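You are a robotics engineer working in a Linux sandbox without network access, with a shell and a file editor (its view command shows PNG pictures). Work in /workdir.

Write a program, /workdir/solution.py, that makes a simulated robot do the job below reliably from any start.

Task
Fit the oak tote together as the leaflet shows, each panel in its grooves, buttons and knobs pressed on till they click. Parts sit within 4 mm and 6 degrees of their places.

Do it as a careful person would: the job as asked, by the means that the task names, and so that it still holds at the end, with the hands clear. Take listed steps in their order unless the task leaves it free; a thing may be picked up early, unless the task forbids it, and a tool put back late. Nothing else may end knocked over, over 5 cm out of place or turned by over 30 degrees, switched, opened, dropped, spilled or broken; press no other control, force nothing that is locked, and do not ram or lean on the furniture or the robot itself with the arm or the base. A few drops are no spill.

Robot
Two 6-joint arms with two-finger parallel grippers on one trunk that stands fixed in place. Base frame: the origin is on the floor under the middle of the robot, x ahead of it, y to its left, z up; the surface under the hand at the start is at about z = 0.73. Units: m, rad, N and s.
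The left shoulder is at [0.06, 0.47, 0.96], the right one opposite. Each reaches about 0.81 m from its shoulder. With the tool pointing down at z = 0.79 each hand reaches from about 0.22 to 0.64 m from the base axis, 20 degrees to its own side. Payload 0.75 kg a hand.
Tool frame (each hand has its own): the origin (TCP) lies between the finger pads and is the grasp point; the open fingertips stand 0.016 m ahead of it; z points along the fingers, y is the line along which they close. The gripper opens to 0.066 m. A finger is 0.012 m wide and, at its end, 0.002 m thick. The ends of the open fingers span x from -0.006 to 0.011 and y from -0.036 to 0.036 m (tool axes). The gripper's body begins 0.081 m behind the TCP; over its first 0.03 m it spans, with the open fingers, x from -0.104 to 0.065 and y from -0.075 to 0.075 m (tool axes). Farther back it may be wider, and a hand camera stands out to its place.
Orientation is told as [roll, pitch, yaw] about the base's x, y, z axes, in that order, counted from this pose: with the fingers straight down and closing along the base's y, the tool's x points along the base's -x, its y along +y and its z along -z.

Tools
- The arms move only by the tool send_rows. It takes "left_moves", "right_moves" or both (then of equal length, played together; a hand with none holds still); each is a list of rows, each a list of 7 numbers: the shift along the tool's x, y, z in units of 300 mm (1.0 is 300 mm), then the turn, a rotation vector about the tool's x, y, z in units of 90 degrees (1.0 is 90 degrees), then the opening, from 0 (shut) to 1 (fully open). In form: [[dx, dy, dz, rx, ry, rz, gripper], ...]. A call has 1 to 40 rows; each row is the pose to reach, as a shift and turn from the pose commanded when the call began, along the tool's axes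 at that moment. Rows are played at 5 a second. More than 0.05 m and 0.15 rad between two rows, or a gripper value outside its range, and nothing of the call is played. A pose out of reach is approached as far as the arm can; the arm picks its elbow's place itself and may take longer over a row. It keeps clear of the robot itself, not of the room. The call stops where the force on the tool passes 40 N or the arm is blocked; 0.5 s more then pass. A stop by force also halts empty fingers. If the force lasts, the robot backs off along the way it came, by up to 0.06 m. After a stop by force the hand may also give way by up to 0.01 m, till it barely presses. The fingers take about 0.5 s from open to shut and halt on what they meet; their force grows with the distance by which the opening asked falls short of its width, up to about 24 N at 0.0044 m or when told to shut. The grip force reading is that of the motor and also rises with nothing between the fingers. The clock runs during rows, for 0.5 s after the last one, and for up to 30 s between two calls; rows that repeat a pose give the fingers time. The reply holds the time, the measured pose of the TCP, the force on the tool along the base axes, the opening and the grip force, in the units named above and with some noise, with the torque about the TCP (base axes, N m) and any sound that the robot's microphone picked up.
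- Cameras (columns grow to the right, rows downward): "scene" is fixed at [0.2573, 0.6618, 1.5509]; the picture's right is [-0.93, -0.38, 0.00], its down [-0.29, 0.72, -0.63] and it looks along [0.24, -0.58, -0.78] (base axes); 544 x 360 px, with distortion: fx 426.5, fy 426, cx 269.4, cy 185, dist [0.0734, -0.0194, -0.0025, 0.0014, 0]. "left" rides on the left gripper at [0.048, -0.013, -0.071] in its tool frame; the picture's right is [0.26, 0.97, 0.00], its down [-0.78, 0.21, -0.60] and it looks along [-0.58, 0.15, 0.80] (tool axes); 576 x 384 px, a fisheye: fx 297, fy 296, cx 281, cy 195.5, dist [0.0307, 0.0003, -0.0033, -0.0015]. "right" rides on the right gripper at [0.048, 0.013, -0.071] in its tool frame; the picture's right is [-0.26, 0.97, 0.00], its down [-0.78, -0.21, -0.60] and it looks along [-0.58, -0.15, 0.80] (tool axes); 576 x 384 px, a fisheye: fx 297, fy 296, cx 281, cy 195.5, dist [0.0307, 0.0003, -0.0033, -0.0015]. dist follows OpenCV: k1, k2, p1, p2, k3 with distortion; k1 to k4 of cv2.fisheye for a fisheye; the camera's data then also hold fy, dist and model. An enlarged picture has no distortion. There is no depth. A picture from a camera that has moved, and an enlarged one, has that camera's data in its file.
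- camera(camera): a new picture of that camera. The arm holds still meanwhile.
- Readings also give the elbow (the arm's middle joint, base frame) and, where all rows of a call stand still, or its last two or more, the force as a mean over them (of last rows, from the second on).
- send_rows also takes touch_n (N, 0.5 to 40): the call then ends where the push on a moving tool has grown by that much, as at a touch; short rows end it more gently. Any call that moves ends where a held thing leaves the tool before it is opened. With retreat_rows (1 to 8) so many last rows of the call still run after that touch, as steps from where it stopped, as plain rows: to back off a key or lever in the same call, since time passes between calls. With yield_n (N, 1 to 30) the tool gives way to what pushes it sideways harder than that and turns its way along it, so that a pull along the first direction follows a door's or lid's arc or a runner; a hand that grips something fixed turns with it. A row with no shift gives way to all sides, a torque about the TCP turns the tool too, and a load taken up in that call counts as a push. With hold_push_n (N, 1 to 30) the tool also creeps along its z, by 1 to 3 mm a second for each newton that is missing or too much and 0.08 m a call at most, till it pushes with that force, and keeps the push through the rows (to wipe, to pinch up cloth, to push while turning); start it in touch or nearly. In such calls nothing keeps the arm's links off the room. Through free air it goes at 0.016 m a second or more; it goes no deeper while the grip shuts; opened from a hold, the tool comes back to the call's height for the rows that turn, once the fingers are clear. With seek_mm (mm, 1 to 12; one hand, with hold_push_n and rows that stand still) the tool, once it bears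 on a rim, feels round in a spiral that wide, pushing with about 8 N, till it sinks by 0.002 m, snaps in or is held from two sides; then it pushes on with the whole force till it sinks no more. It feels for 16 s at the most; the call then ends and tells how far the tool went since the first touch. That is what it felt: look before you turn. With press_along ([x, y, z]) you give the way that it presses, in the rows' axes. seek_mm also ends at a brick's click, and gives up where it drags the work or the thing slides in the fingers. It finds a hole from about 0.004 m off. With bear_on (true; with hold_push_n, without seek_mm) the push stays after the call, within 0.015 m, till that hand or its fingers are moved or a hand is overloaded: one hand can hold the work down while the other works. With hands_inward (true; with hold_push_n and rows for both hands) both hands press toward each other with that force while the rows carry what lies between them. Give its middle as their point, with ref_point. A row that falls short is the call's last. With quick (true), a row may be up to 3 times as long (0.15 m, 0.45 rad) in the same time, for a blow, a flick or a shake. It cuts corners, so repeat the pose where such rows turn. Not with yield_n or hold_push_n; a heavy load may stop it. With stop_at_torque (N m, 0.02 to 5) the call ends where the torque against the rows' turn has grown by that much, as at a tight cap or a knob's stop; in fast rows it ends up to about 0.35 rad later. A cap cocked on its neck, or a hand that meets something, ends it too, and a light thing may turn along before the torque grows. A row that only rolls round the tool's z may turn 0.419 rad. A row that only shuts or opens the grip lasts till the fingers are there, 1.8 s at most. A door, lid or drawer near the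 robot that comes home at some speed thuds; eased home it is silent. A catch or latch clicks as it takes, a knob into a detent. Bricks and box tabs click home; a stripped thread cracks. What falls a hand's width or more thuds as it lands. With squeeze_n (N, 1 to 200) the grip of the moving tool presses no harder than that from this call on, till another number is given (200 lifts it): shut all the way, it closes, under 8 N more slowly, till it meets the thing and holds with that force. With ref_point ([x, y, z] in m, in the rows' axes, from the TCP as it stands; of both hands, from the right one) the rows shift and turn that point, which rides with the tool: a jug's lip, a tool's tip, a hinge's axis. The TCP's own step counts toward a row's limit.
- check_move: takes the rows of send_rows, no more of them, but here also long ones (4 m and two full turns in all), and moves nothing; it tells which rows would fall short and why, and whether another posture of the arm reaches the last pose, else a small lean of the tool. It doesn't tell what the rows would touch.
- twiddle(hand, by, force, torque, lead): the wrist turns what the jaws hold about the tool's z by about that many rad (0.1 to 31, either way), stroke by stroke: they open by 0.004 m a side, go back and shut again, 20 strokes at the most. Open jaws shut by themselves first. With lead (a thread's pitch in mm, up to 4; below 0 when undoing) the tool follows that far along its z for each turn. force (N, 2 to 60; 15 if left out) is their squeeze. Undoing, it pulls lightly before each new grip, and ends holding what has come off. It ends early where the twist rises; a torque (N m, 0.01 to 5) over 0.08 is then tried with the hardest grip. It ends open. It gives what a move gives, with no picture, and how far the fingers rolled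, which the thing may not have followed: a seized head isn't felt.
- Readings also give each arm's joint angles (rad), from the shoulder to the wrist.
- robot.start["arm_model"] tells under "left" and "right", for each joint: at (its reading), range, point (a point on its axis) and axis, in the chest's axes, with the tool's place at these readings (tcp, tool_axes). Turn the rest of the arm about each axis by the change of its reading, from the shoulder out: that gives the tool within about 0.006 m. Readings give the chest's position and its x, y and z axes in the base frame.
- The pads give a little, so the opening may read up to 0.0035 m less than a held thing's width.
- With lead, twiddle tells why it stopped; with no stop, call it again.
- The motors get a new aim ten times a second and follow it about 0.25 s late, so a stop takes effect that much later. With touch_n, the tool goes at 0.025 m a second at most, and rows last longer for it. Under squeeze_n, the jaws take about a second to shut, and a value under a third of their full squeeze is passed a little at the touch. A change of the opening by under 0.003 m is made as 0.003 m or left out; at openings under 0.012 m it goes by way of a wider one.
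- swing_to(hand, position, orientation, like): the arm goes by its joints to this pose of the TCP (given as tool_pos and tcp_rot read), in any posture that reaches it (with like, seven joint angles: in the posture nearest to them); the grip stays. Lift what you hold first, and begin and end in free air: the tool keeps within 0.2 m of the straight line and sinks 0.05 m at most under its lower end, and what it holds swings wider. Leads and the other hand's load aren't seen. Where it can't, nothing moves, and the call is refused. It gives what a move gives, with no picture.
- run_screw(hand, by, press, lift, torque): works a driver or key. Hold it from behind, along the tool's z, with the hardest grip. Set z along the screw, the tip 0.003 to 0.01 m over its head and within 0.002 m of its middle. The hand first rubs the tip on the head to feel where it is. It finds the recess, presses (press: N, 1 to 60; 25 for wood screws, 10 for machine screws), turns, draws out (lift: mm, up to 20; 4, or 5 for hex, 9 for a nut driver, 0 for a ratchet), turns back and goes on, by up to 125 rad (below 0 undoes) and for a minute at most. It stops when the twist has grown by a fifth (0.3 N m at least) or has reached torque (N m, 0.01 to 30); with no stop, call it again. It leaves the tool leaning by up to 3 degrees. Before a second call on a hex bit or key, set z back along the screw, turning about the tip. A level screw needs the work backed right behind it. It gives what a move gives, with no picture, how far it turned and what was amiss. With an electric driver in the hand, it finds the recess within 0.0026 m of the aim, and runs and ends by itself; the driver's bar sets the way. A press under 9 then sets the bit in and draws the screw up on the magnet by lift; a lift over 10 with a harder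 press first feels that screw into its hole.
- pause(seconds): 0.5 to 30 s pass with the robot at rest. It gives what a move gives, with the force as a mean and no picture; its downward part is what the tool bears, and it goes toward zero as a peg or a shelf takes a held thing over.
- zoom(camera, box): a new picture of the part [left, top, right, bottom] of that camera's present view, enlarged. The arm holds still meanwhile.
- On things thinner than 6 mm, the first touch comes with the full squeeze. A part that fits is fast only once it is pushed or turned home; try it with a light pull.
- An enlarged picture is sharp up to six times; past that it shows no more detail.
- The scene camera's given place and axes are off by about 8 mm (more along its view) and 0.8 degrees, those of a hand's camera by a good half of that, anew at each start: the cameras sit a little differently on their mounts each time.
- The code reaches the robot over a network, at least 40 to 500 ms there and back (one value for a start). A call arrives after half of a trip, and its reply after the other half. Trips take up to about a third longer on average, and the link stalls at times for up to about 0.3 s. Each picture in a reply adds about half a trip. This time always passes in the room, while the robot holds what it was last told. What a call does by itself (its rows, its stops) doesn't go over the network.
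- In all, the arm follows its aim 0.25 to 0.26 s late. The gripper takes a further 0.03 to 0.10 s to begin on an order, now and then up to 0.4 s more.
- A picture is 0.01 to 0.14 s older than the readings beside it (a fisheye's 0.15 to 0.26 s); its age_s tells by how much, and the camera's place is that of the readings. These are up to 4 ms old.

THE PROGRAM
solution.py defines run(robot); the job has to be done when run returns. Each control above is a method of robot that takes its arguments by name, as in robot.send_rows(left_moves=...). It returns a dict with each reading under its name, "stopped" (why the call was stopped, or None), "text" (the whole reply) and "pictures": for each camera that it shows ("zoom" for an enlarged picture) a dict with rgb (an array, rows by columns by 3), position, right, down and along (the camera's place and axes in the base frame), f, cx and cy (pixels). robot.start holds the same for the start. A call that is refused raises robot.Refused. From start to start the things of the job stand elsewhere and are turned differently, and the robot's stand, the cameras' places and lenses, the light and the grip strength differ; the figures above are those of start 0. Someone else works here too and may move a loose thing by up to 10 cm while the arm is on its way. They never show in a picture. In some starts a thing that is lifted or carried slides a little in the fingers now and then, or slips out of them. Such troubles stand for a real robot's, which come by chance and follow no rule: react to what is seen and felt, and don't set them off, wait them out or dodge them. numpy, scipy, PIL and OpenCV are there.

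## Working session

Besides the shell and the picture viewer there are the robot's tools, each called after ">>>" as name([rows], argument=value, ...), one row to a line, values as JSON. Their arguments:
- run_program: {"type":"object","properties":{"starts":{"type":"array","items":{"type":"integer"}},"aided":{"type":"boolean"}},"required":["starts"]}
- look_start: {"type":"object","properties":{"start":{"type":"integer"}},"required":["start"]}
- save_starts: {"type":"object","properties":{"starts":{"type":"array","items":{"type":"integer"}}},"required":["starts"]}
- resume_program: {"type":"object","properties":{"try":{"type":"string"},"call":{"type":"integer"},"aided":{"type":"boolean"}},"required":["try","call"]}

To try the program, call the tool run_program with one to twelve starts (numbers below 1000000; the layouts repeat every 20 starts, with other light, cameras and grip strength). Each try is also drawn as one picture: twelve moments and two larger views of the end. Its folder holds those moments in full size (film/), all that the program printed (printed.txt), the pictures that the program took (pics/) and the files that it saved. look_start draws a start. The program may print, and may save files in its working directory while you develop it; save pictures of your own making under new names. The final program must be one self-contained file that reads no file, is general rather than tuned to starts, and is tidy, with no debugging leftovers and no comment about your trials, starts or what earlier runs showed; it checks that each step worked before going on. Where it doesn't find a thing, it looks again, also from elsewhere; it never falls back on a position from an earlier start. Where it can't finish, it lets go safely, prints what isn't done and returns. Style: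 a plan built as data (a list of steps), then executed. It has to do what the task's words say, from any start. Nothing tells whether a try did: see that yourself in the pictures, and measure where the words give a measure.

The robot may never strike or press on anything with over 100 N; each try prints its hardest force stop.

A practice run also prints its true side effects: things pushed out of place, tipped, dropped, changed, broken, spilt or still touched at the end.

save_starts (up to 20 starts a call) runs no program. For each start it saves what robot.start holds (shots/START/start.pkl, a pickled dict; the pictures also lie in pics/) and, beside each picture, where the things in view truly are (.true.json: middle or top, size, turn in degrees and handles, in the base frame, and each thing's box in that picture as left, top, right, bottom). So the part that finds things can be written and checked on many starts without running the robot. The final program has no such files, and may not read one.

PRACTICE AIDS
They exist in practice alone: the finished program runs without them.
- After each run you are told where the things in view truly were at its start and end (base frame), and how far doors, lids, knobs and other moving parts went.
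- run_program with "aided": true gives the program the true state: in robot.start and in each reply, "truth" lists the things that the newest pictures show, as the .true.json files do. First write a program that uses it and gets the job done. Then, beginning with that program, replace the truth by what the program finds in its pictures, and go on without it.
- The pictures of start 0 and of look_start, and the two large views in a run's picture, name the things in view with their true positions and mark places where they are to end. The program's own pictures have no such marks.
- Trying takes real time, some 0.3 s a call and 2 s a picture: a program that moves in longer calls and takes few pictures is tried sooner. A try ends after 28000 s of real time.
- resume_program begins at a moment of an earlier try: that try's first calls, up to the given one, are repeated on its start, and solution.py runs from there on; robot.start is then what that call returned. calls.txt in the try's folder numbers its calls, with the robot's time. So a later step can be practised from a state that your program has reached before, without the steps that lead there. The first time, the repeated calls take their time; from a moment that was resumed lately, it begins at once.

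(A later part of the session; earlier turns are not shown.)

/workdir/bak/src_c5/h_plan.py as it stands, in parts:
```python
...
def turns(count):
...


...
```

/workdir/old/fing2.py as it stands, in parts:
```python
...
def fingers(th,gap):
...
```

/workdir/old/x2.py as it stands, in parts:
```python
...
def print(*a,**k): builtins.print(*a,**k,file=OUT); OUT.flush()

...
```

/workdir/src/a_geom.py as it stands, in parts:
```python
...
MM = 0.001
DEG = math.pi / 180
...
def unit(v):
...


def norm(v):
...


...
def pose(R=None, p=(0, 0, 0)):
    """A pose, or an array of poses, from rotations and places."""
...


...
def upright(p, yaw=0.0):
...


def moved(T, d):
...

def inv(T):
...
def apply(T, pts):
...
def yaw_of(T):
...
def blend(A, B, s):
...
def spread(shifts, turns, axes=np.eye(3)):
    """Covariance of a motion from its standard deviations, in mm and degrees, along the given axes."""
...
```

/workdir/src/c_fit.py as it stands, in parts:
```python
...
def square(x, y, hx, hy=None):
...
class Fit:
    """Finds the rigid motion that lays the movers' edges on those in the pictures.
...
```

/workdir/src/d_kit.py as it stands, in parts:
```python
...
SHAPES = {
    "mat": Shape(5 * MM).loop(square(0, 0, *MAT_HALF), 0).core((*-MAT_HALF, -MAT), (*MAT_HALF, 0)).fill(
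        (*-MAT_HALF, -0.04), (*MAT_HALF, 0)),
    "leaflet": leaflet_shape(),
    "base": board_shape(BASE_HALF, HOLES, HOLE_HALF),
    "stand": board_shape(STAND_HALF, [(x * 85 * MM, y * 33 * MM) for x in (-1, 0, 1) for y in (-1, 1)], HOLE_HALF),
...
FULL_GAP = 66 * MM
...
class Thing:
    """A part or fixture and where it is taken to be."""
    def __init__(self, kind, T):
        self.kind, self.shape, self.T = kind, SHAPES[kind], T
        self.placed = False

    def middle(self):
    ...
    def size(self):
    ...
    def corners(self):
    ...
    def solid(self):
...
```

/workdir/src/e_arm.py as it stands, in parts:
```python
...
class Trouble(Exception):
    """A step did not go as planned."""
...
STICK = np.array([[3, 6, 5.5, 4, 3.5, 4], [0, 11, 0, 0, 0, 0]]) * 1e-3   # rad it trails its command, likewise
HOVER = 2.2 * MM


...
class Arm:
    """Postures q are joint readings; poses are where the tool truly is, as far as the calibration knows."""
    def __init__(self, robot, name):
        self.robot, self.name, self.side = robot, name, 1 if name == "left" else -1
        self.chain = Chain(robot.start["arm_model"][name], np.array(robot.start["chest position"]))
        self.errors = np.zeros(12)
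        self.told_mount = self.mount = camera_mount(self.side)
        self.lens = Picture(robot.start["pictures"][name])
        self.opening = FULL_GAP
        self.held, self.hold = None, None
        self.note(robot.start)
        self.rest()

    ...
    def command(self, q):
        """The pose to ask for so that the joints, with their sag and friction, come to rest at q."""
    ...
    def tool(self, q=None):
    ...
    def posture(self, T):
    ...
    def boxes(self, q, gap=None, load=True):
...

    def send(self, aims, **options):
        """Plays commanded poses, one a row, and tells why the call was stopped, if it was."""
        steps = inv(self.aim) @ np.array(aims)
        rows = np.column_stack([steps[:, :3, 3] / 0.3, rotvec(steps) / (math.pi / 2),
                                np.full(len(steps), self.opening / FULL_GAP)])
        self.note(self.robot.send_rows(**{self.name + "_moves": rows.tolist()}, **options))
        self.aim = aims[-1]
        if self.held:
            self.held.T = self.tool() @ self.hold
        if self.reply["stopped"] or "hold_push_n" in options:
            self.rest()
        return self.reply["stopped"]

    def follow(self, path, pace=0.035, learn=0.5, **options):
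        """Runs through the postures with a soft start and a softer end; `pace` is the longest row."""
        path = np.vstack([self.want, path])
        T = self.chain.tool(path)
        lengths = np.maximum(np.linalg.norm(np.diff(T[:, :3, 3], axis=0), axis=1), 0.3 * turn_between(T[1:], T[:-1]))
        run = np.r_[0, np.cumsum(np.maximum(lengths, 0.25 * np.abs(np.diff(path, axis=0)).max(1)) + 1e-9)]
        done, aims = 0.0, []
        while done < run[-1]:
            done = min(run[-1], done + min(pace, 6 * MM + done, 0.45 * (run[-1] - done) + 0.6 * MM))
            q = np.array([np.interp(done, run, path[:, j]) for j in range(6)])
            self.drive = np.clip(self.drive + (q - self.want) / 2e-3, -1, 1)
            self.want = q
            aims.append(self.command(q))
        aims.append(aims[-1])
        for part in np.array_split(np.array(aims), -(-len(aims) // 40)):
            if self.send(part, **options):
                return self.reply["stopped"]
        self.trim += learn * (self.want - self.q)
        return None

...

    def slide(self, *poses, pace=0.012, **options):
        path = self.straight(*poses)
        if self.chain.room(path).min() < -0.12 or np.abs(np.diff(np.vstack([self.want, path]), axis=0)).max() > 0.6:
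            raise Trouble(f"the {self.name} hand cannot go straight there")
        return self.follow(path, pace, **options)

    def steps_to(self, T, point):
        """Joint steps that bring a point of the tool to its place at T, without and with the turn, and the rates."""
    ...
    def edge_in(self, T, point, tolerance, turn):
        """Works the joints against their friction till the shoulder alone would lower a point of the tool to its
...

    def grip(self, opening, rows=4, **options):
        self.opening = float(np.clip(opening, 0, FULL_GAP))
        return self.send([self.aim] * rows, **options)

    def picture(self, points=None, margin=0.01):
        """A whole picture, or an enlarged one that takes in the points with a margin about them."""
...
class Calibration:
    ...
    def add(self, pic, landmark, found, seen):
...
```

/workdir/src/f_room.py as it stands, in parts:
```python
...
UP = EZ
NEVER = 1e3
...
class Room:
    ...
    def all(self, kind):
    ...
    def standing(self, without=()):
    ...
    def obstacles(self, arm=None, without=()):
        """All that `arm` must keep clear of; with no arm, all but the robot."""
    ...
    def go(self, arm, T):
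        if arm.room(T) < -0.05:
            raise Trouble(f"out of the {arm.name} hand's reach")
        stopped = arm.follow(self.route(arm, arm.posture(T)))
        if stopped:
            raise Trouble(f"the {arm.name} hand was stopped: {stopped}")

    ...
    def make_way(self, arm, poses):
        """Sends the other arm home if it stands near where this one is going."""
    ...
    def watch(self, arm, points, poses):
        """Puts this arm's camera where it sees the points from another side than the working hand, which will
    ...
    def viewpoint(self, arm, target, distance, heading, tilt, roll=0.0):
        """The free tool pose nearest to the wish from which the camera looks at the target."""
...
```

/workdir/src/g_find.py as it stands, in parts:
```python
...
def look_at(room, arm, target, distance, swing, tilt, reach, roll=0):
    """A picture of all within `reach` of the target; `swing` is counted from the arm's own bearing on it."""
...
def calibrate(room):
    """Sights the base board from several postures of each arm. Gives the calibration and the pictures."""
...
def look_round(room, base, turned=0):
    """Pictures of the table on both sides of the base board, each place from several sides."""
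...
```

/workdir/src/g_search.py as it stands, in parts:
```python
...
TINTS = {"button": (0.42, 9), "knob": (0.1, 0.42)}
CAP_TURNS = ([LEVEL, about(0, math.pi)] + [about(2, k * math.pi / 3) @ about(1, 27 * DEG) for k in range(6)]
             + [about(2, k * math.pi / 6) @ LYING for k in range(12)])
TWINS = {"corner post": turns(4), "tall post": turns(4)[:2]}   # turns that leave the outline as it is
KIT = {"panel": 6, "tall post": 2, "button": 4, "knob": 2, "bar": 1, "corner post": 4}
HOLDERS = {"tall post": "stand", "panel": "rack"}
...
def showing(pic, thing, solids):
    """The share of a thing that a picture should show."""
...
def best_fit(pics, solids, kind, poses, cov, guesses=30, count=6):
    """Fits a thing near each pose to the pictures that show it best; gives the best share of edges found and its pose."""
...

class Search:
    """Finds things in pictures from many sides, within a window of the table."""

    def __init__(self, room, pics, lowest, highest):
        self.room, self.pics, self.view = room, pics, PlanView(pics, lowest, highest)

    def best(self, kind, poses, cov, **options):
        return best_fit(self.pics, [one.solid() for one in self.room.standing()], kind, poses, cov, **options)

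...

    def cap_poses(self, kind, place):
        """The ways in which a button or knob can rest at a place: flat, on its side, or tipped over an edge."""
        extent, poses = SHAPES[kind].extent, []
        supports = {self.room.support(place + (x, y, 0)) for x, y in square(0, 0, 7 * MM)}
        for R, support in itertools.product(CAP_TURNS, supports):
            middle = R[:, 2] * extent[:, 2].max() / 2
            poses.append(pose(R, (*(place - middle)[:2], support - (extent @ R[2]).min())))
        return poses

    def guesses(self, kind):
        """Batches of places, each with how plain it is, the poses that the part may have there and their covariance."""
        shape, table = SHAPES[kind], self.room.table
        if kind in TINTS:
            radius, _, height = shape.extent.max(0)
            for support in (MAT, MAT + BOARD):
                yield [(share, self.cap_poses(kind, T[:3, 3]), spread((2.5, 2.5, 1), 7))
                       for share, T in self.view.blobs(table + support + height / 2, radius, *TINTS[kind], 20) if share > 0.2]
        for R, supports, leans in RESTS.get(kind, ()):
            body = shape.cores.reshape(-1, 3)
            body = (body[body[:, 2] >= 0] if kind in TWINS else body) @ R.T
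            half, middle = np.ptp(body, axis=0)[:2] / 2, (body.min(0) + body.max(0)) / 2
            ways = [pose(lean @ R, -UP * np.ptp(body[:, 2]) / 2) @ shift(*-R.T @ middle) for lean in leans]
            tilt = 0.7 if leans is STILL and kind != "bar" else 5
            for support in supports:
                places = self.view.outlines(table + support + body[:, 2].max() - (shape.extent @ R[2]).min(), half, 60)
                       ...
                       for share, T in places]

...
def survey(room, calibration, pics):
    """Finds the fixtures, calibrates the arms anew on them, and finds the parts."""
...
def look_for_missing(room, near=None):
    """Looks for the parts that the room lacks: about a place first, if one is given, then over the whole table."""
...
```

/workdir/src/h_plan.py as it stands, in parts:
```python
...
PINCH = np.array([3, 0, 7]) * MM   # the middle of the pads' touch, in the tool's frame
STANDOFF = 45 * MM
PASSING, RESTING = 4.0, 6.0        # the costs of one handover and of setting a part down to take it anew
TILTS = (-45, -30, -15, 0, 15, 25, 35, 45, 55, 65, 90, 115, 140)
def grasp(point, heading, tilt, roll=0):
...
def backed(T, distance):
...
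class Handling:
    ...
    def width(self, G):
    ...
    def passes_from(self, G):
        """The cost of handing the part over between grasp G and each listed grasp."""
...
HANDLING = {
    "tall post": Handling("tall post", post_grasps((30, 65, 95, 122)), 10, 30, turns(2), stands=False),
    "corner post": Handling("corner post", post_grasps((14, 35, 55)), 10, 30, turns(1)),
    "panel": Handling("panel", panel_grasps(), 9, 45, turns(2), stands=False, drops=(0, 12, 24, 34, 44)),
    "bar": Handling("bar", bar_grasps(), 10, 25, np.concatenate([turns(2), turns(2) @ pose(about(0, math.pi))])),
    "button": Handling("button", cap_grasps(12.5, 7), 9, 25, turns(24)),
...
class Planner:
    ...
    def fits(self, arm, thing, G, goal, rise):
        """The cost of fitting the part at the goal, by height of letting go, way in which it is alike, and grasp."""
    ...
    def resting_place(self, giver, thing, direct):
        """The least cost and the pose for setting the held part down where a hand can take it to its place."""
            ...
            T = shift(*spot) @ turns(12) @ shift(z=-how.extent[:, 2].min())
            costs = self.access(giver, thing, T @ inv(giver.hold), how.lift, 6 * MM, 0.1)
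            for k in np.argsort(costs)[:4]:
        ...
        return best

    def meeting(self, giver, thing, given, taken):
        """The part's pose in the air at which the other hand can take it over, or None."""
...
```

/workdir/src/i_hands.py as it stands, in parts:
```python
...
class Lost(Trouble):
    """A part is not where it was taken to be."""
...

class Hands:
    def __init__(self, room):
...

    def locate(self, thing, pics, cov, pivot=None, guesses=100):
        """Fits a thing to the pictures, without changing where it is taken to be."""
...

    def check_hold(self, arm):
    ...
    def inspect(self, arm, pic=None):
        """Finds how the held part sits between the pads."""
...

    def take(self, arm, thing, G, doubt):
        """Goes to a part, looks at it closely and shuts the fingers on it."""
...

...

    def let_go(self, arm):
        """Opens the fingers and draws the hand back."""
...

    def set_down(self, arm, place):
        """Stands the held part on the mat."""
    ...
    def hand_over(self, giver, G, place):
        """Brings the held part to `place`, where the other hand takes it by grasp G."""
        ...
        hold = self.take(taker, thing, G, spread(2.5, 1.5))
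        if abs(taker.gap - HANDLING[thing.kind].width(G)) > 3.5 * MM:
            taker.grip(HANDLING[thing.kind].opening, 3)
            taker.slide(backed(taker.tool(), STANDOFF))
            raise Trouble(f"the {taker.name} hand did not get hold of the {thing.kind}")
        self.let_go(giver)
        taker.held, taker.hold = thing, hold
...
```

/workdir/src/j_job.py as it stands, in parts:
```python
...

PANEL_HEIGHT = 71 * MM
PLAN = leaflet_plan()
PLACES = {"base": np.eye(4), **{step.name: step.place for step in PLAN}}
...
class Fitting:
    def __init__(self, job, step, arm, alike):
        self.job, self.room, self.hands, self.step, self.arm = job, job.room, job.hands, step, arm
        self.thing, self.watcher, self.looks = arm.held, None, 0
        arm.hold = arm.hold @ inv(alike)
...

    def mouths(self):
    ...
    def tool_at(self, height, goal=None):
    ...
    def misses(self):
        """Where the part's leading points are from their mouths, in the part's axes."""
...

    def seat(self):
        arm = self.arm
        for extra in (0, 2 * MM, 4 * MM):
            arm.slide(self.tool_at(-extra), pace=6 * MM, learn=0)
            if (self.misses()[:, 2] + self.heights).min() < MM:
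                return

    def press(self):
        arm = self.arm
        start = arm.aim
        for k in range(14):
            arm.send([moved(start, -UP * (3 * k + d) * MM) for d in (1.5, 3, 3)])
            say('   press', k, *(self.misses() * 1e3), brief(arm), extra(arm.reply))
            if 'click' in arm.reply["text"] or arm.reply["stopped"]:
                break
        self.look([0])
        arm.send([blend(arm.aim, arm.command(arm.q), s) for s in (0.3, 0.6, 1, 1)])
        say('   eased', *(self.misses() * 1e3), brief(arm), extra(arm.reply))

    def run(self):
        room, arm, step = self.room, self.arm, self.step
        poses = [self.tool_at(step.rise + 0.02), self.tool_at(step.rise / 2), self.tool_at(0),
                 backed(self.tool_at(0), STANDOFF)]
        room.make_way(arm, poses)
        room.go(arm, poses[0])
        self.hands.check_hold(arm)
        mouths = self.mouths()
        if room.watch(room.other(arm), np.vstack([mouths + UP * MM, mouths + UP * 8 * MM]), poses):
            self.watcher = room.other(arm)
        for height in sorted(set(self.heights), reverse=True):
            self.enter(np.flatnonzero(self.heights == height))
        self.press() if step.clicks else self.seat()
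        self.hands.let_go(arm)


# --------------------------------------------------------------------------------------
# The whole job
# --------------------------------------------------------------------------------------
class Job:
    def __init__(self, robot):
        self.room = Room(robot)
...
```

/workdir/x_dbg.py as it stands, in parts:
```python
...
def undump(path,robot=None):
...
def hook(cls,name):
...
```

```bash
cd /workdir && python - <<'E'
p='src/e_arm.py'; s=open(p).read()
s=s.replace('''HOVER = 2.2 * MM
''','''GIVE = np.array([0, 2.4, 3.0, 10, 10, 0]) * 1e-3                         # rad it gives for each N m
HOVER = 2.2 * MM
''')
s=s.replace('''        self.held, self.hold = None, None
''','''        self.held, self.hold, self.snaps = None, None, 0
''')
s=s.replace('''        if self.reply["stopped"] or "hold_push_n" in options:
            self.rest()
        return self.reply["stopped"]
''','''        self.snaps += any("snap" in line or "click" in line for line in self.reply["text"].split("\\n") if "heard" in line)
        if self.reply["stopped"] or "out of reach" in self.reply["text"]:
            self.rest()
        return self.reply["stopped"]
''')
s=s.replace("def send(self, aims, **options):","def send(self, aims):").replace(''': rows.tolist()}, **options))''',''': rows.tolist()}))''')
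s=s.replace("def follow(self, path, pace=0.035, learn=0.5, **options):","def follow(self, path, pace=0.035, learn=0.5):").replace("self.send(part, **options)","self.send(part)")
s=s.replace("def slide(self, *poses, pace=0.012, **options):","def slide(self, *poses, pace=0.012, learn=0.5):").replace("self.follow(path, pace, **options)","self.follow(path, pace, learn)")
s=s.replace("def grip(self, opening, rows=4, **options):","def grip(self, opening, rows=4):").replace("self.send([self.aim] * rows, **options)","self.send([self.aim] * rows)")
s=s.replace("self.chain.room(path).min() < -0.12","self.chain.room(path).min() < -0.16")
s=s.replace('''    def grip(self''','''    def bear_down(self, T, point, most, done):
        """Pushes a point of the tool down along the upright line through its place at T, harder step by step, till
        `done` accepts its height above that place or the force reaches `most`; then eases off."""
        height = lambda: apply(self.tool(), point)[2] - apply(T, point)[2]
        lever = -self.steps_to(T, point)[2][2]
        self.drive = np.sign(lever) * (np.abs(lever) > 0.04)
        for force in np.arange(2, most + 1, 2.0):
            q = self.posture(moved(T, UP * height())) + GIVE * lever * force
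            if self.send([self.command(q)] * 2) or done(height()):
                break
        self.want, self.drive = self.q, np.zeros(6)
        self.send([blend(self.aim, self.command(self.q), share) for share in (0.5, 1, 1)])

    def grip(self''')
open(p,'w').write(s)

p='src/d_kit.py'; s=open(p).read()
s=s.replace("        self.placed = False\n","        self.placed = self.checked = False\n")
open(p,'w').write(s)

p='src/f_room.py'; s=open(p).read()
s=s.replace("if arm.room(T) < -0.05:","if arm.room(T) < -0.14:")
open(p,'w').write(s)

p='src/i_hands.py'; s=open(p).read()
a=s.index("    def take(self"); b=s.index("    def let_go(")
s=s[:a]+'''    def sight(self, arm, thing):
        """Makes sure that a loose part and its neighbours are still there, and finds closely how it lies."""
        room, close = self.room, 0.025 + thing.size() / 2
        pics = [look_at(room, arm, thing.middle(), 0.3, 0, 20, 0.2)]
        for other in room.standing() if pics[0] else ():
            solids = room.solids(arm, [other])
            if other.kind in KIT and not other.placed and showing(pics[0], other, solids) > 0.7:
                if best_fit(pics, solids, other.kind, [other.T], spread(1.5, 1))[0] < GONE:
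                    raise Lost(other, "is no longer where it was seen")
        pics += [look_at(room, arm, thing.middle(), 0.19, swing, 28, close) for swing in (-40, 40)]
        pics, solids = [pic for pic in pics if pic], room.solids(arm, [thing])
        if thing.kind in TINTS:
            poses = [thing.T] + [T for T in cap_poses(room, thing.kind, thing.middle()) if T[:3, 2] @ thing.T[:3, 2] > 0.8]
        else:
            poses = thing.T @ (turns(12) if thing.kind in TWINS and thing.T[2, 2] < 0.95 else TWINS.get(thing.kind, turns(1)))
        score, T = best_fit(pics, solids, thing.kind, poses, spread(2, 2 if thing.T[2, 2] > 0.99 else 5), 80)
        if pics and score < 0.35:
            raise Lost(thing, "is not where it was seen")
        thing.T, thing.checked = T, True

    def take(self, arm, thing, G, doubt):
        """Goes to a part, looks at it closely and shuts the fingers on it."""
        how = HANDLING[thing.kind]
        arm.opening = how.opening
        self.room.go(arm, backed(thing.T @ G, STANDOFF))
        found = self.locate(thing, [arm.picture(thing.corners(), 0.018)], doubt, guesses=150)
        if found.score < 0.3:
            raise Lost(thing, "is not where it was seen")
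        thing.T = found.motion @ thing.T
        T = thing.T @ G
        stopped = arm.slide(backed(T, 0.03), backed(T, 0.014), learn=0.7) or arm.slide(T)
        hold = inv(arm.tool()) @ thing.T
        hold[1, 3] = inv(G)[1, 3]
        if stopped or arm.grip(0, 5) or abs(arm.gap - how.width(G)) > 4 * MM:
            arm.grip(how.opening, 3)
            arm.slide(backed(arm.tool(), STANDOFF))
            raise Trouble(f"the {arm.name} hand did not get hold of the {thing.kind}")
        return hold

    def pick(self, arm, thing, G):
        how, thing.checked = HANDLING[thing.kind], False
        self.room.make_way(arm, [thing.T @ G, backed(thing.T @ G, STANDOFF)])
        arm.hold = self.take(arm, thing, G, spread((2, 2, 1.2), (1.2, 1.2, 2.5)))
        arm.held = thing
        arm.slide(moved(arm.tool(arm.want), UP * how.lift))
        self.inspect(arm)

'''+s[b:]
s=s.replace('''        if abs(taker.gap - HANDLING[thing.kind].width(G)) > 3.5 * MM:
            taker.grip(HANDLING[thing.kind].opening, 3)
            taker.slide(backed(taker.tool(), STANDOFF))
            raise Trouble(f"the {taker.name} hand did not get hold of the {thing.kind}")
''','')
s=s.replace('''class Hands:''','''GONE = 0.17   # a thing of whose edges a picture shows less than this share is not there


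class Hands:''')
s+='''
    def push(self, thing, most, done):
        """Presses on the top of a part with shut fingers; see Arm.bear_down."""
        room, options = self.room, []
        top = lambda: apply(thing.T, UP * thing.shape.extent[:, 2].max())
        turned = np.array([grasp((0, 0, 0), heading, tilt) for heading in range(0, 360, 15) for tilt in (5, 20, 35, 50, 62)])
        tools = pose(turned, top() - turned[:, :3, :3] @ TIP)
        for arm in room.arms:
            q = arm.posture(np.array([tools, moved(tools, UP * 0.03), backed(moved(tools, UP * 0.01), STANDOFF)]))
            spare, gap = arm.chain.room(q).min(0), arm.boxes(q, 0, False).gap(room.obstacles(without=[thing]), 0.012).min(0)
            costs = 3 * (1 + turned[:, 2, 2]) + 2 * np.maximum(1 - spare / 0.3, 0) ** 2 + 0.1 * np.abs(q[0] - arm.q).sum(1)
            costs[(spare < -0.05) | (gap < MM)] = NEVER
            options.append((costs.min(), arm, tools[costs.argmin()]))
        cost, arm, T = min(options, key=first)
        if cost >= NEVER:
            raise Trouble(f"no hand can press on the {thing.kind}")
        room.make_way(arm, [T, backed(T, STANDOFF)])
        arm.opening = FULL_GAP
        room.go(arm, backed(moved(T, UP * 0.01), STANDOFF))
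        thing.T = self.locate(thing, [arm.picture(thing.corners(), 0.018)], spread((1.5, 1.5, 0.8), 0.7)).motion @ thing.T
        T, arm.opening = pose(T, top() - T[:3, :3] @ TIP), 0.0
        arm.slide(moved(T, UP * 0.01), learn=0.8)
        arm.slide(moved(T, UP * HOVER), pace=3 * MM)
        arm.edge_in(T, TIP, np.eye(2) / MM, 2 * DEG)
        arm.bear_down(T, TIP, most, lambda height: done(arm, height))
        arm.slide(moved(T, UP * 0.01), backed(moved(T, UP * 0.01), STANDOFF))
        arm.grip(FULL_GAP, 3)
        return arm
'''
open(p,'w').write(s)

p='src/h_plan.py'; s=open(p).read()
s=s.replace("STANDOFF = 45 * MM\n","TIP = np.array([6, 0, 16]) * MM     # where the shut fingers touch what they press on\nSTANDOFF = 45 * MM\n")
open(p,'w').write(s)

p='src/g_search.py'; s=open(p).read()
a=s.index("    def cap_poses("); b=s.index("    def guesses(")
s=s[:a]+s[b:]
s=s.replace("self.cap_poses(kind, T[:3, 3])","cap_poses(self.room, kind, T[:3, 3])")
s=s.replace('''class Search:''','''def cap_poses(room, kind, place):
    """The ways in which a button or knob can rest at a place: flat, on its side, or tipped over an edge."""
    extent, poses = SHAPES[kind].extent, []
    supports = {room.support(place + (x, y, 0)) for x, y in square(0, 0, 7 * MM)}
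    for R, support in itertools.product(CAP_TURNS, supports):
        middle = R[:, 2] * extent[:, 2].max() / 2
        poses.append(pose(R, (*(place - middle)[:2], support - (extent @ R[2]).min())))
    return poses


class Search:''')
open(p,'w').write(s)

p='src/j_job.py'; s=open(p).read()
s=s.replace("def __init__(self, job, step, arm, alike):","def __init__(self, job, step, arm, alike, drop):")
s=s.replace("self.thing, self.watcher, self.looks = arm.held, None, 0","self.thing, self.drop, self.watcher, self.looks = arm.held, drop, None, 0")
a=s.index("    def seat(self):")
s=s[:a]+'''    def seat(self):
        """Lowers the part to its place, or as far as the hand can follow it."""
        for extra in (0,) if self.drop else (0, 2 * MM, 4 * MM):
            self.arm.slide(self.tool_at(self.drop - extra), pace=6 * MM, learn=0)
            if (self.misses()[:, 2] + self.heights).min() < MM:
                return

    def press(self):
        """Presses the held button or knob on till it clicks or begins to slide in the fingers."""
        arm = self.arm
        arm.bear_down(self.tool_at(0), arm.hold[:3, 3], 16, lambda height: arm.snaps or height < -2 * MM)

    def run(self):
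        """Brings the part to its place and lets go of it there."""
        room, arm, step = self.room, self.arm, self.step
        poses = [self.tool_at(height) for height in np.linspace(step.rise + CLEARANCE, self.drop, 4)]
        poses.append(backed(poses[-1], STANDOFF))
        room.make_way(arm, poses)
        room.go(arm, poses[0])
        self.hands.check_hold(arm)
        mouths, arm.snaps = self.mouths(), 0
        if room.watch(room.other(arm), np.vstack([mouths + UP * MM, mouths + UP * 8 * MM]), poses):
            self.watcher = room.other(arm)
        try:
            for height in sorted(set(self.heights), reverse=True):
                self.enter(np.flatnonzero(self.heights == height))
        except Trouble:
            arm.slide(moved(arm.tool(), UP * max(CLEARANCE - self.misses()[:, 2].min(), 0)))
            raise
        self.press() if step.clicks else self.seat()
        self.hands.let_go(arm)


# --------------------------------------------------------------------------------------
# The whole job
# --------------------------------------------------------------------------------------
class Job:
    def __init__(self, robot):
        self.room = Room(robot)
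        self.hands, self.tote, self.home = Hands(self.room), {}, set()
        self.planner, self.troubles, self.floor = self.hands.planner, 0, None

    def look_over(self):
        """Calibrates the arms and finds everything on the table."""
        calibration, pics = calibrate(self.room)
        base = self.tote["base"] = calibration.landmarks[0]
        survey(self.room, calibration, pics + look_round(self.room, base))
        self.floor = base.T[2, 3]
        look_for_missing(self.room)

    def level_tote(self):
        """Stands the fitted parts upright on the level board again, each where it was last seen on it."""
        seen = self.tote["base"].T
        base = upright((*seen[:2, 3], self.floor), yaw_of(seen))
        for name, part in self.tote.items():
            T = inv(seen) @ part.T
            part.T = base @ upright((*T[:2, 3], PLACES[name][2, 3]), yaw_of(T))

    def whim(self, costs):
        """The costs, shaken the more the more has gone wrong, so that a move which failed is not made for ever."""
        return costs + self.troubles * np.random.default_rng(self.troubles).random(np.shape(costs))

    def pick_up(self, step, direct):
        """Picks up the loose part that is easiest to bring to the step's place, after a close look at it."""
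        room, how = self.room, HANDLING[step.kind]
        loose = [thing for thing in room.all(step.kind) if not thing.placed]
        if not loose:
            look_for_missing(room)
            raise Trouble(f"no {step.kind} was to be seen")
        picks = [(self.planner.picks(arm, thing) + 2 * (not thing.checked), thing, arm) for thing in loose for arm in room.arms]
        least = min(costs.min() for costs in direct.values()) + min(costs.min() for costs, _, _ in picks)
        for handovers in range(3):
            values = self.planner.values(step.kind, direct, handovers)
            totals = self.whim(np.array([costs + values[arm] for costs, _, arm in picks]))
            if totals.min() < least + (handovers + 1) * PASSING:
                break
        if totals.min() >= NEVER:
            raise Trouble(f"no grasp brings a {step.kind} to its place")
        k, g = np.unravel_index(totals.argmin(), totals.shape)
        _, thing, arm = picks[k]
        if thing.checked or thing.kind in HOLDERS and thing.T[2, 2] > 0.99 and not self.troubles:
            self.hands.pick(arm, thing, how.G[g])
        else:
            self.hands.sight(arm, thing)

    def carry_on(self, step, arm, goal, direct):
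        """Fits the held part, or passes it on or sets it down if that leads there more easily."""
        planner, how, thing, G = self.planner, HANDLING[step.kind], arm.held, inv(arm.hold)
        self.hands.check_hold(arm)
        fitting = self.whim(planner.fits(arm, thing, G[None], goal, step.rise + CLEARANCE)[..., 0] + how.cost(G))
        easiest = min(fitting.min() - 2, NEVER - 2)
        if easiest > PASSING + min(costs.min() for costs in direct.values()):
            resting, spot = planner.resting_place(arm, thing, direct)
            for handovers in range(2):
                passing = self.whim(how.passes_from(G) + planner.values(step.kind, direct, handovers)[self.room.other(arm)])
                for k in np.argsort(passing)[:20]:
                    place = planner.meeting(arm, thing, G, how.G[k]) if passing[k] < min(easiest, resting) else None
                    if place is not None:
                        return self.hands.hand_over(arm, how.G[k], place)
            if resting < easiest:
                return self.hands.set_down(arm, spot)
        if fitting.min() >= NEVER:
            raise Trouble(f"no grasp brings the {step.kind} to its place")
        drop, way = np.unravel_index(fitting.argmin(), fitting.shape)
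        Fitting(self, step, arm, how.alike[way], how.drops[drop]).run()
        self.tote[step.name], thing.placed, thing.clicked = thing, True, arm.snaps > 0
        self.near = [arm, self.room.other(arm)]

    def measure(self, step):
        """Looks at a fitted part; gives its pose, counted from where it belongs."""
        room, thing, base = self.room, self.tote[step.name], self.tote["base"]
        self.level_tote()
        rest, pics = [part for part in self.tote.values() if part is not thing], []
        for arm in self.near:
            eye = arm.tool() @ arm.mount
            sight = thing.middle() - eye[:3, 3]
            if norm(sight) < 0.45 and unit(sight) @ eye[:3, 2] > 0.6:
                pics.append(arm.picture(thing.corners(), 0.05))
        while len(pics) < 2:
            arm = min(room.arms, key=lambda arm: norm(thing.middle() - arm.chain.shoulder))
            pics.append(look_at(room, arm, thing.middle(), 0.22, 70 * len(pics) - 35, 50, 0.04 + thing.size() / 2))
        pics = [pic for pic in pics if pic]
        for pic in pics:
            found = Fit([pic], [part.solid() for part in rest], room.solids(pic.arm, rest), thing.middle(), spread(1.5, 0.3))
            pic.T = inv(found.motion) @ pic.T
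        place = base.T @ step.place
        poses = [moved(thing.T, UP * height) for height in np.arange(0, min(step.rise, 0.05), 6 * MM)]
        score, T = best_fit(pics, [one.solid() for one in room.standing([thing])], step.kind, poses, spread((1, 1, 2.5), 1), 60)
        if score < 0.25:
            raise Lost(thing, "is not in its place")
        thing.T = T
        return inv(place) @ T

    def make_sure(self, step):
        """Checks that a fitted part is home, and presses on it if it is not."""
        thing, off = self.tote[step.name], self.measure(step)
        height = off[2, 3]
        if norm(off[:2, 3]) > 4 * MM or off[2, 2] < math.cos(8 * DEG):
            raise Lost(thing, "does not sit right")
        if height < 1.8 * MM and (thing.clicked or not step.clicks or self.pressed > 1):
            return self.home.add(step.name)
        self.pressed += 1
        if step.clicks:
            for arm in self.room.arms:
                arm.snaps = 0
            arm = self.hands.push(thing, 30, lambda arm, above: arm.snaps or above < -height - 4 * MM)
            thing.clicked = thing.clicked or arm.snaps > 0
        else:
            arm = self.hands.push(thing, 8 + height / MM / 2, lambda arm, above: above < 0.5 * MM - height)
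        self.near = [arm, self.room.other(arm)]

    def advance(self, step):
        """Makes the next move of a step."""
        if step.name in self.tote:
            return self.make_sure(step)
        goal = self.tote["base"].T @ step.place
        direct = self.planner.direct(Thing(step.kind, goal), goal, step.rise + CLEARANCE)
        holders = [arm for arm in self.room.arms if arm.held]
        self.carry_on(step, holders[0], goal, direct) if holders else self.pick_up(step, direct)

    def forget(self, thing):
        """Strikes a part out that is not where it was taken to be, and looks for it."""
        self.room.things.remove(thing)
        self.tote = {name: part for name, part in self.tote.items() if part is not thing}
        look_for_missing(self.room, thing.middle())

    def do(self, step):
        """Works at a step till it is seen to be done."""
        self.troubles = self.pressed = 0
        for _ in range(30):
            try:
                self.advance(step)
            except Trouble as trouble:
                print(f"{step.name}: {trouble}")
                self.troubles += 1
                if self.troubles > 7:
                    raise
                if isinstance(trouble, Lost) and not any(arm.held is trouble.thing for arm in self.room.arms):
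                    self.forget(trouble.thing)
            if step.name in self.home:
                return
        raise Trouble(f"the {step.name} does not stay in its place")
'''
s=s.replace("PANEL_HEIGHT = 71 * MM\n","PANEL_HEIGHT, CLEARANCE = 71 * MM, 12 * MM\n")
open(p,'w').write(s)
p='src/d_kit.py'; s=open(p).read()
s=s.replace("self.placed = self.checked = False","self.checked = self.placed = self.clicked = False")
open(p,'w').write(s)
E
cat > t_dry.py <<'E'
# dry run of the plan with an ideal robot: t_dry.py [-v] N...
from off import *
import time, load
V='-v' in sys.argv; LOG=[]
def note(*a): LOG.append(' '.join(map(str,a)))
def follow(s,path,pace=0,learn=0):
    s.q=s.want=np.atleast_2d(path)[-1]
    if s.held: s.held.T=s.tool()@s.hold
Arm.follow=follow
def grip(s,o,rows=0): s.opening=o; s.gap=o if o else s.pinch
Arm.grip=grip
Arm.picture=lambda s,*a,**k:None
Hands.inspect=lambda s,arm,pic=None:None
Hands.check_hold=lambda s,arm:None
class F: score=1; motion=np.eye(4)
Hands.locate=lambda *a,**k:F
def sight(s,arm,thing):
    for d,sw,t in((.3,0,20),(.19,-40,28),(.19,40,28)):
        b=math.atan2(*(thing.middle()-arm.chain.shoulder)[1::-1]); T=s.room.viewpoint(arm,thing.middle(),d,b+sw*arm.side*DEG,t*DEG)
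        if T is None: note('NOVIEW'); continue
        arm.opening=arm.gap=FULL_GAP; s.room.make_way(arm,[T]); s.room.go(arm,T)
    thing.checked=True
Hands.sight=sight
@hook(Hands,'take')
def _(old,s,arm,thing,G,d): arm.pinch=HANDLING[thing.kind].width(G); arm.gap=HANDLING[thing.kind].opening; return old(s,arm,thing,G,d)
def enter(s,which): s.arm.slide(s.tool_at(s.heights[which[0]]+9*MM)); s.arm.slide(s.tool_at(s.heights[which[0]]-5*MM))
Fitting.enter=enter; Fitting.press=Fitting.seat
def sure(s,step): s.tote[step.name].T=s.tote['base'].T@step.place; s.home.add(step.name)
Job.make_sure=sure
def short(G): z=G[:3,2]; p=apply(G,PINCH)*1e3; return f'({p[0]:.0f},{p[2]:.0f})t{math.degrees(math.acos(-z[2])):.0f}'
@hook(Hands,'pick')
def _(old,s,arm,thing,G): note(arm.name[0].upper()+short(G)); return old(s,arm,thing,G)
@hook(Hands,'hand_over')
def _(old,s,arm,G,p): note('PASS'+short(G)); return old(s,arm,G,p)
@hook(Hands,'set_down')
def _(old,s,arm,p): note('REST'); return old(s,arm,p)
@hook(Fitting,'run')
def _(old,s):
    r=min(s.arm.room(s.tool_at(h)) for h in (s.drop,s.step.rise+.012)); g=s.arm.boxes(s.arm.posture(s.tool_at(s.drop)),HANDLING[s.step.kind].opening,False).gap(s.room.obstacles())
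    old(s); note('>'+(f' drop{s.drop*1e3:.0f}' if s.drop else '')+(f' room{r:.2f}' if r<.1 else '')+(f' gap{g*1e3:.1f}' if g<.003 else '')+('' if s.watcher else ' NOWATCH'))
load.print=lambda *a:note('!!',*a)
for n in map(int,[a for a in sys.argv[1:] if a!='-v']):
    job,base=undump(f'tmp/found{n}.pkl'); job.home=set(); t=time.time(); out=[]
    for th in job.room.things: th.checked=th.placed=th.clicked=False
    for a in job.room.arms: a.snaps=0
    for k,step in enumerate(PLAN):
        LOG.clear()
        try: job.do(step)
        except Trouble as e: out.append(f'{k}: '+' '.join(LOG[:3])+' FAIL'); break
        line=' '.join(LOG)
        if V or any(w in line for w in('!!','drop','room','REST','NO','gap')) or line.count('PASS')>1: out.append(f'{k}: {line}')
    print(n,f'{time.time()-t:.0f}s',' | '.join(out),flush=True)
E
export OMP_NUM_THREADS=1 OPENBLAS_NUM_THREADS=1; (python t_dry.py -v 0 > tmp/o1.txt 2>&1 &  python t_dry.py -v 3 > tmp/o2.txt 2>&1; wait); cat tmp/o1.txt tmp/o2.txt
```

```text
0 33s 0: L(0,65)t45 > | 1: L(0,65)t45 > | 2: L(0,35)t15 > | 3: L(0,14)t65 PASS(0,55)t35 > | 4: L(0,35)t25 > | 5: L(0,14)t25 REST R(0,35)t25 > | 6: R(40,25)t82 PASS(0,25)t35 > | 7: R(0,25)t35 > | 8: R(40,16)t45 PASS(0,16)t25 > | 9: R(0,16)t25 > | 10: R(40,16)t65 PASS(0,16)t0 > | 11: R(0,16)t15 > | 12: L(0,12)t40 > | 13: L(0,12)t0 PASS(0,7)t180 PASS(0,12)t10 FAIL
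3 47s 0: R(0,65)t45 > | 1: R(0,122)t65 !! near tall post: no free way for the right hand R(0,122)t65 > | 2: R(0,35)t35 > | 3: R(0,55)t35 > | 4: L(0,35)t35 > | 5: L(0,14)t115 PASS(0,55)t25 > | 6: R(0,25)t15 > drop44 gap2.5 | 7: R(0,16)t25 > | 8: R(0,16)t25 > | 9: R(0,16)t25 > | 10: R(0,16)t15 > | 11: R(0,16)t15 > | 12: L(0,12)t50 > | 13: R(0,12)t30 > | 14: L(0,12)t20 > | 15: L(0,12)t40 PASS(0,7)t180 PASS(0,12)t10 FAIL
```

```bash
cd /workdir && sed -i 's/how.lift, 6 \* MM, 0.1)/how.lift, spare=0.1)/g' src/h_plan.py && export OMP_NUM_THREADS=1 OPENBLAS_NUM_THREADS=1; (python t_dry.py 0 1 2 3 4 5 6 7 8 9 > tmp/o1.txt 2>&1 &  python t_dry.py 10 11 12 13 14 15 16 17 18 19 > tmp/o2.txt 2>&1; wait); cat tmp/o1.txt tmp/o2.txt
```

```text
0 35s 5: L(0,14)t25 REST R(0,35)t25 > | 13: L(0,12)t0 REST R(0,12)t10 >
1 28s 1: L(0,65)t45 !! near tall post: no free way for the left hand L(0,95)t25 > | 5: L(0,14)t25 !! near right post: no free way for the left hand L(0,14)t15 !! near right post: no free way for the left hand L(0,35)t25 REST R(0,35)t35 > | 13: L(0,12)t0 REST R(0,12)t10 >
2 31s 6: R(40,25)t82 PASS(0,16)t55 > drop24 room0.07 | 8: R(-40,16)t15 > drop34 | 14: L(0,12)t0 !! near left button: no free way for the right hand > | 15: L(0,12)t20 PASS(0,7)t180 PASS(0,12)t10 REST R(0,12)t0 >
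3 26s 1: R(0,122)t65 !! near tall post: no free way for the right hand R(0,122)t65 > | 6: R(0,25)t15 > drop44 gap2.5 | 15: L(0,12)t40 PASS(0,7)t180 PASS(0,12)t10 REST R(0,12)t0 > | 16: !! bar: no grasp brings a bar to its place !! bar: no grasp brings a bar to its place !! bar: no grasp brings a bar to its place FAIL
4 23s 3: L(0,14)t25 REST R(0,35)t25 > | 5: L(0,14)t25 REST R(0,35)t25 > | 6: R(40,25)t82 PASS(-40,16)t55 > drop34 room0.06 | 7: R(14,25)t45 > drop12 | 13: L(0,12)t0 REST R(0,12)t10 > | 15: L(0,12)t40 PASS(0,7)t180 PASS(0,12)t10 REST R(0,12)t10 > | 18: !! near knob: no grasp brings a knob to its place !! near knob: no grasp brings a knob to its place !! near knob: no grasp brings a knob to its place FAIL
5 19s 3: L(0,14)t15 REST R(0,35)t25 > | 6: R(40,25)t82 PASS(-14,16)t55 > drop34 room0.08 | 7: R(-14,16)t45 > drop24 | 15: L(0,12)t0 REST R(0,12)t10 >
6 35s 5: L(0,14)t25 REST R(0,35)t25 > | 6: R(40,25)t82 PASS(-28,16)t55 > drop34 room0.10 | 7: R(14,25)t45 > drop12 | 15: L(0,12)t20 PASS(0,7)t180 PASS(0,12)t10 FAIL
7 22s 3: L(0,14)t25 REST R(0,35)t25 > | 6: R(40,25)t82 PASS(-28,16)t55 > drop34 room0.09 | 7: R(0,16)t45 > drop24 | 13: L(0,12)t0 REST R(0,12)t20 > | 15: L(0,12)t0 REST R(0,12)t10 >
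8 2s 5: !! near right post: no grasp brings a corner post to its place !! near right post: no grasp brings a corner post to its place !! near right post: no grasp brings a corner post to its place FAIL
9 28s 3: L(0,14)t25 REST R(0,35)t25 > | 5: L(0,14)t25 REST R(0,35)t25 > | 13: L(0,12)t10 REST R(0,12)t10 > | 16: R(58,0)t0 PASS(0,0)t155 !! bar: no free way for the right hand FAIL
10 5s 3: L(0,14)t25 REST R(0,35)t25 > | 4: L(0,55)t55 REST L(0,35)t15 > | 5: !! near right post: no grasp brings a corner post to its place !! near right post: no grasp brings a corner post to its place !! near right post: no grasp brings a corner post to its place FAIL
11 2s 3: L(0,14)t25 REST R(0,35)t25 > | 5: !! near right post: no grasp brings a corner post to its place !! near right post: no grasp brings a corner post to its place !! near right post: no grasp brings a corner post to its place FAIL
12 3s 4: L(0,55)t90 PASS(0,14)t140 PASS(0,35)t25 > | 5: !! near right post: no grasp brings a corner post to its place !! near right post: no grasp brings a corner post to its place !! near right post: no grasp brings a corner post to its place FAIL
13 3s 3: L(0,35)t25 REST R(0,35)t25 > | 5: !! near right post: no grasp brings a corner post to its place !! near right post: no grasp brings a corner post to its place !! near right post: no grasp brings a corner post to its place FAIL
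14 2s 1: L(0,65)t45 !! near tall post: no free way for the left hand L(0,95)t25 > | 5: !! near right post: no grasp brings a corner post to its place !! near right post: no grasp brings a corner post to its place !! near right post: no grasp brings a corner post to its place FAIL
15 36s 5: L(0,14)t25 REST R(0,35)t25 > | 7: R(14,25)t35 > drop12 | 13: L(0,12)t10 REST R(0,12)t10 >
16 9s 2: L(0,55)t45 > room0.07 | 6: R(-40,25)t15 PASS(40,16)t55 !! far left panel: no free way for the left hand FAIL
17 2s 3: L(0,55)t15 REST R(0,35)t45 > | 5: !! near right post: no grasp brings a corner post to its place !! near right post: no grasp brings a corner post to its place !! near right post: no grasp brings a corner post to its place FAIL
18 46s 2: R(0,14)t25 REST R(0,35)t15 > room0.09 | 4: L(0,14)t25 REST R(0,35)t25 > | 5: L(0,35)t45 REST R(0,35)t15 > | 6: R(0,25)t15 > drop44 gap2.5 | 15: L(0,12)t30 PASS(0,7)t150 PASS(0,12)t30 FAIL
19 6s 2: L(0,55)t45 > room0.07 | 5: L(0,55)t45 REST R(0,35)t25 > | 6: R(0,25)t0 PASS(-40,25)t65 !! far left panel: no free way for the left hand FAIL
```

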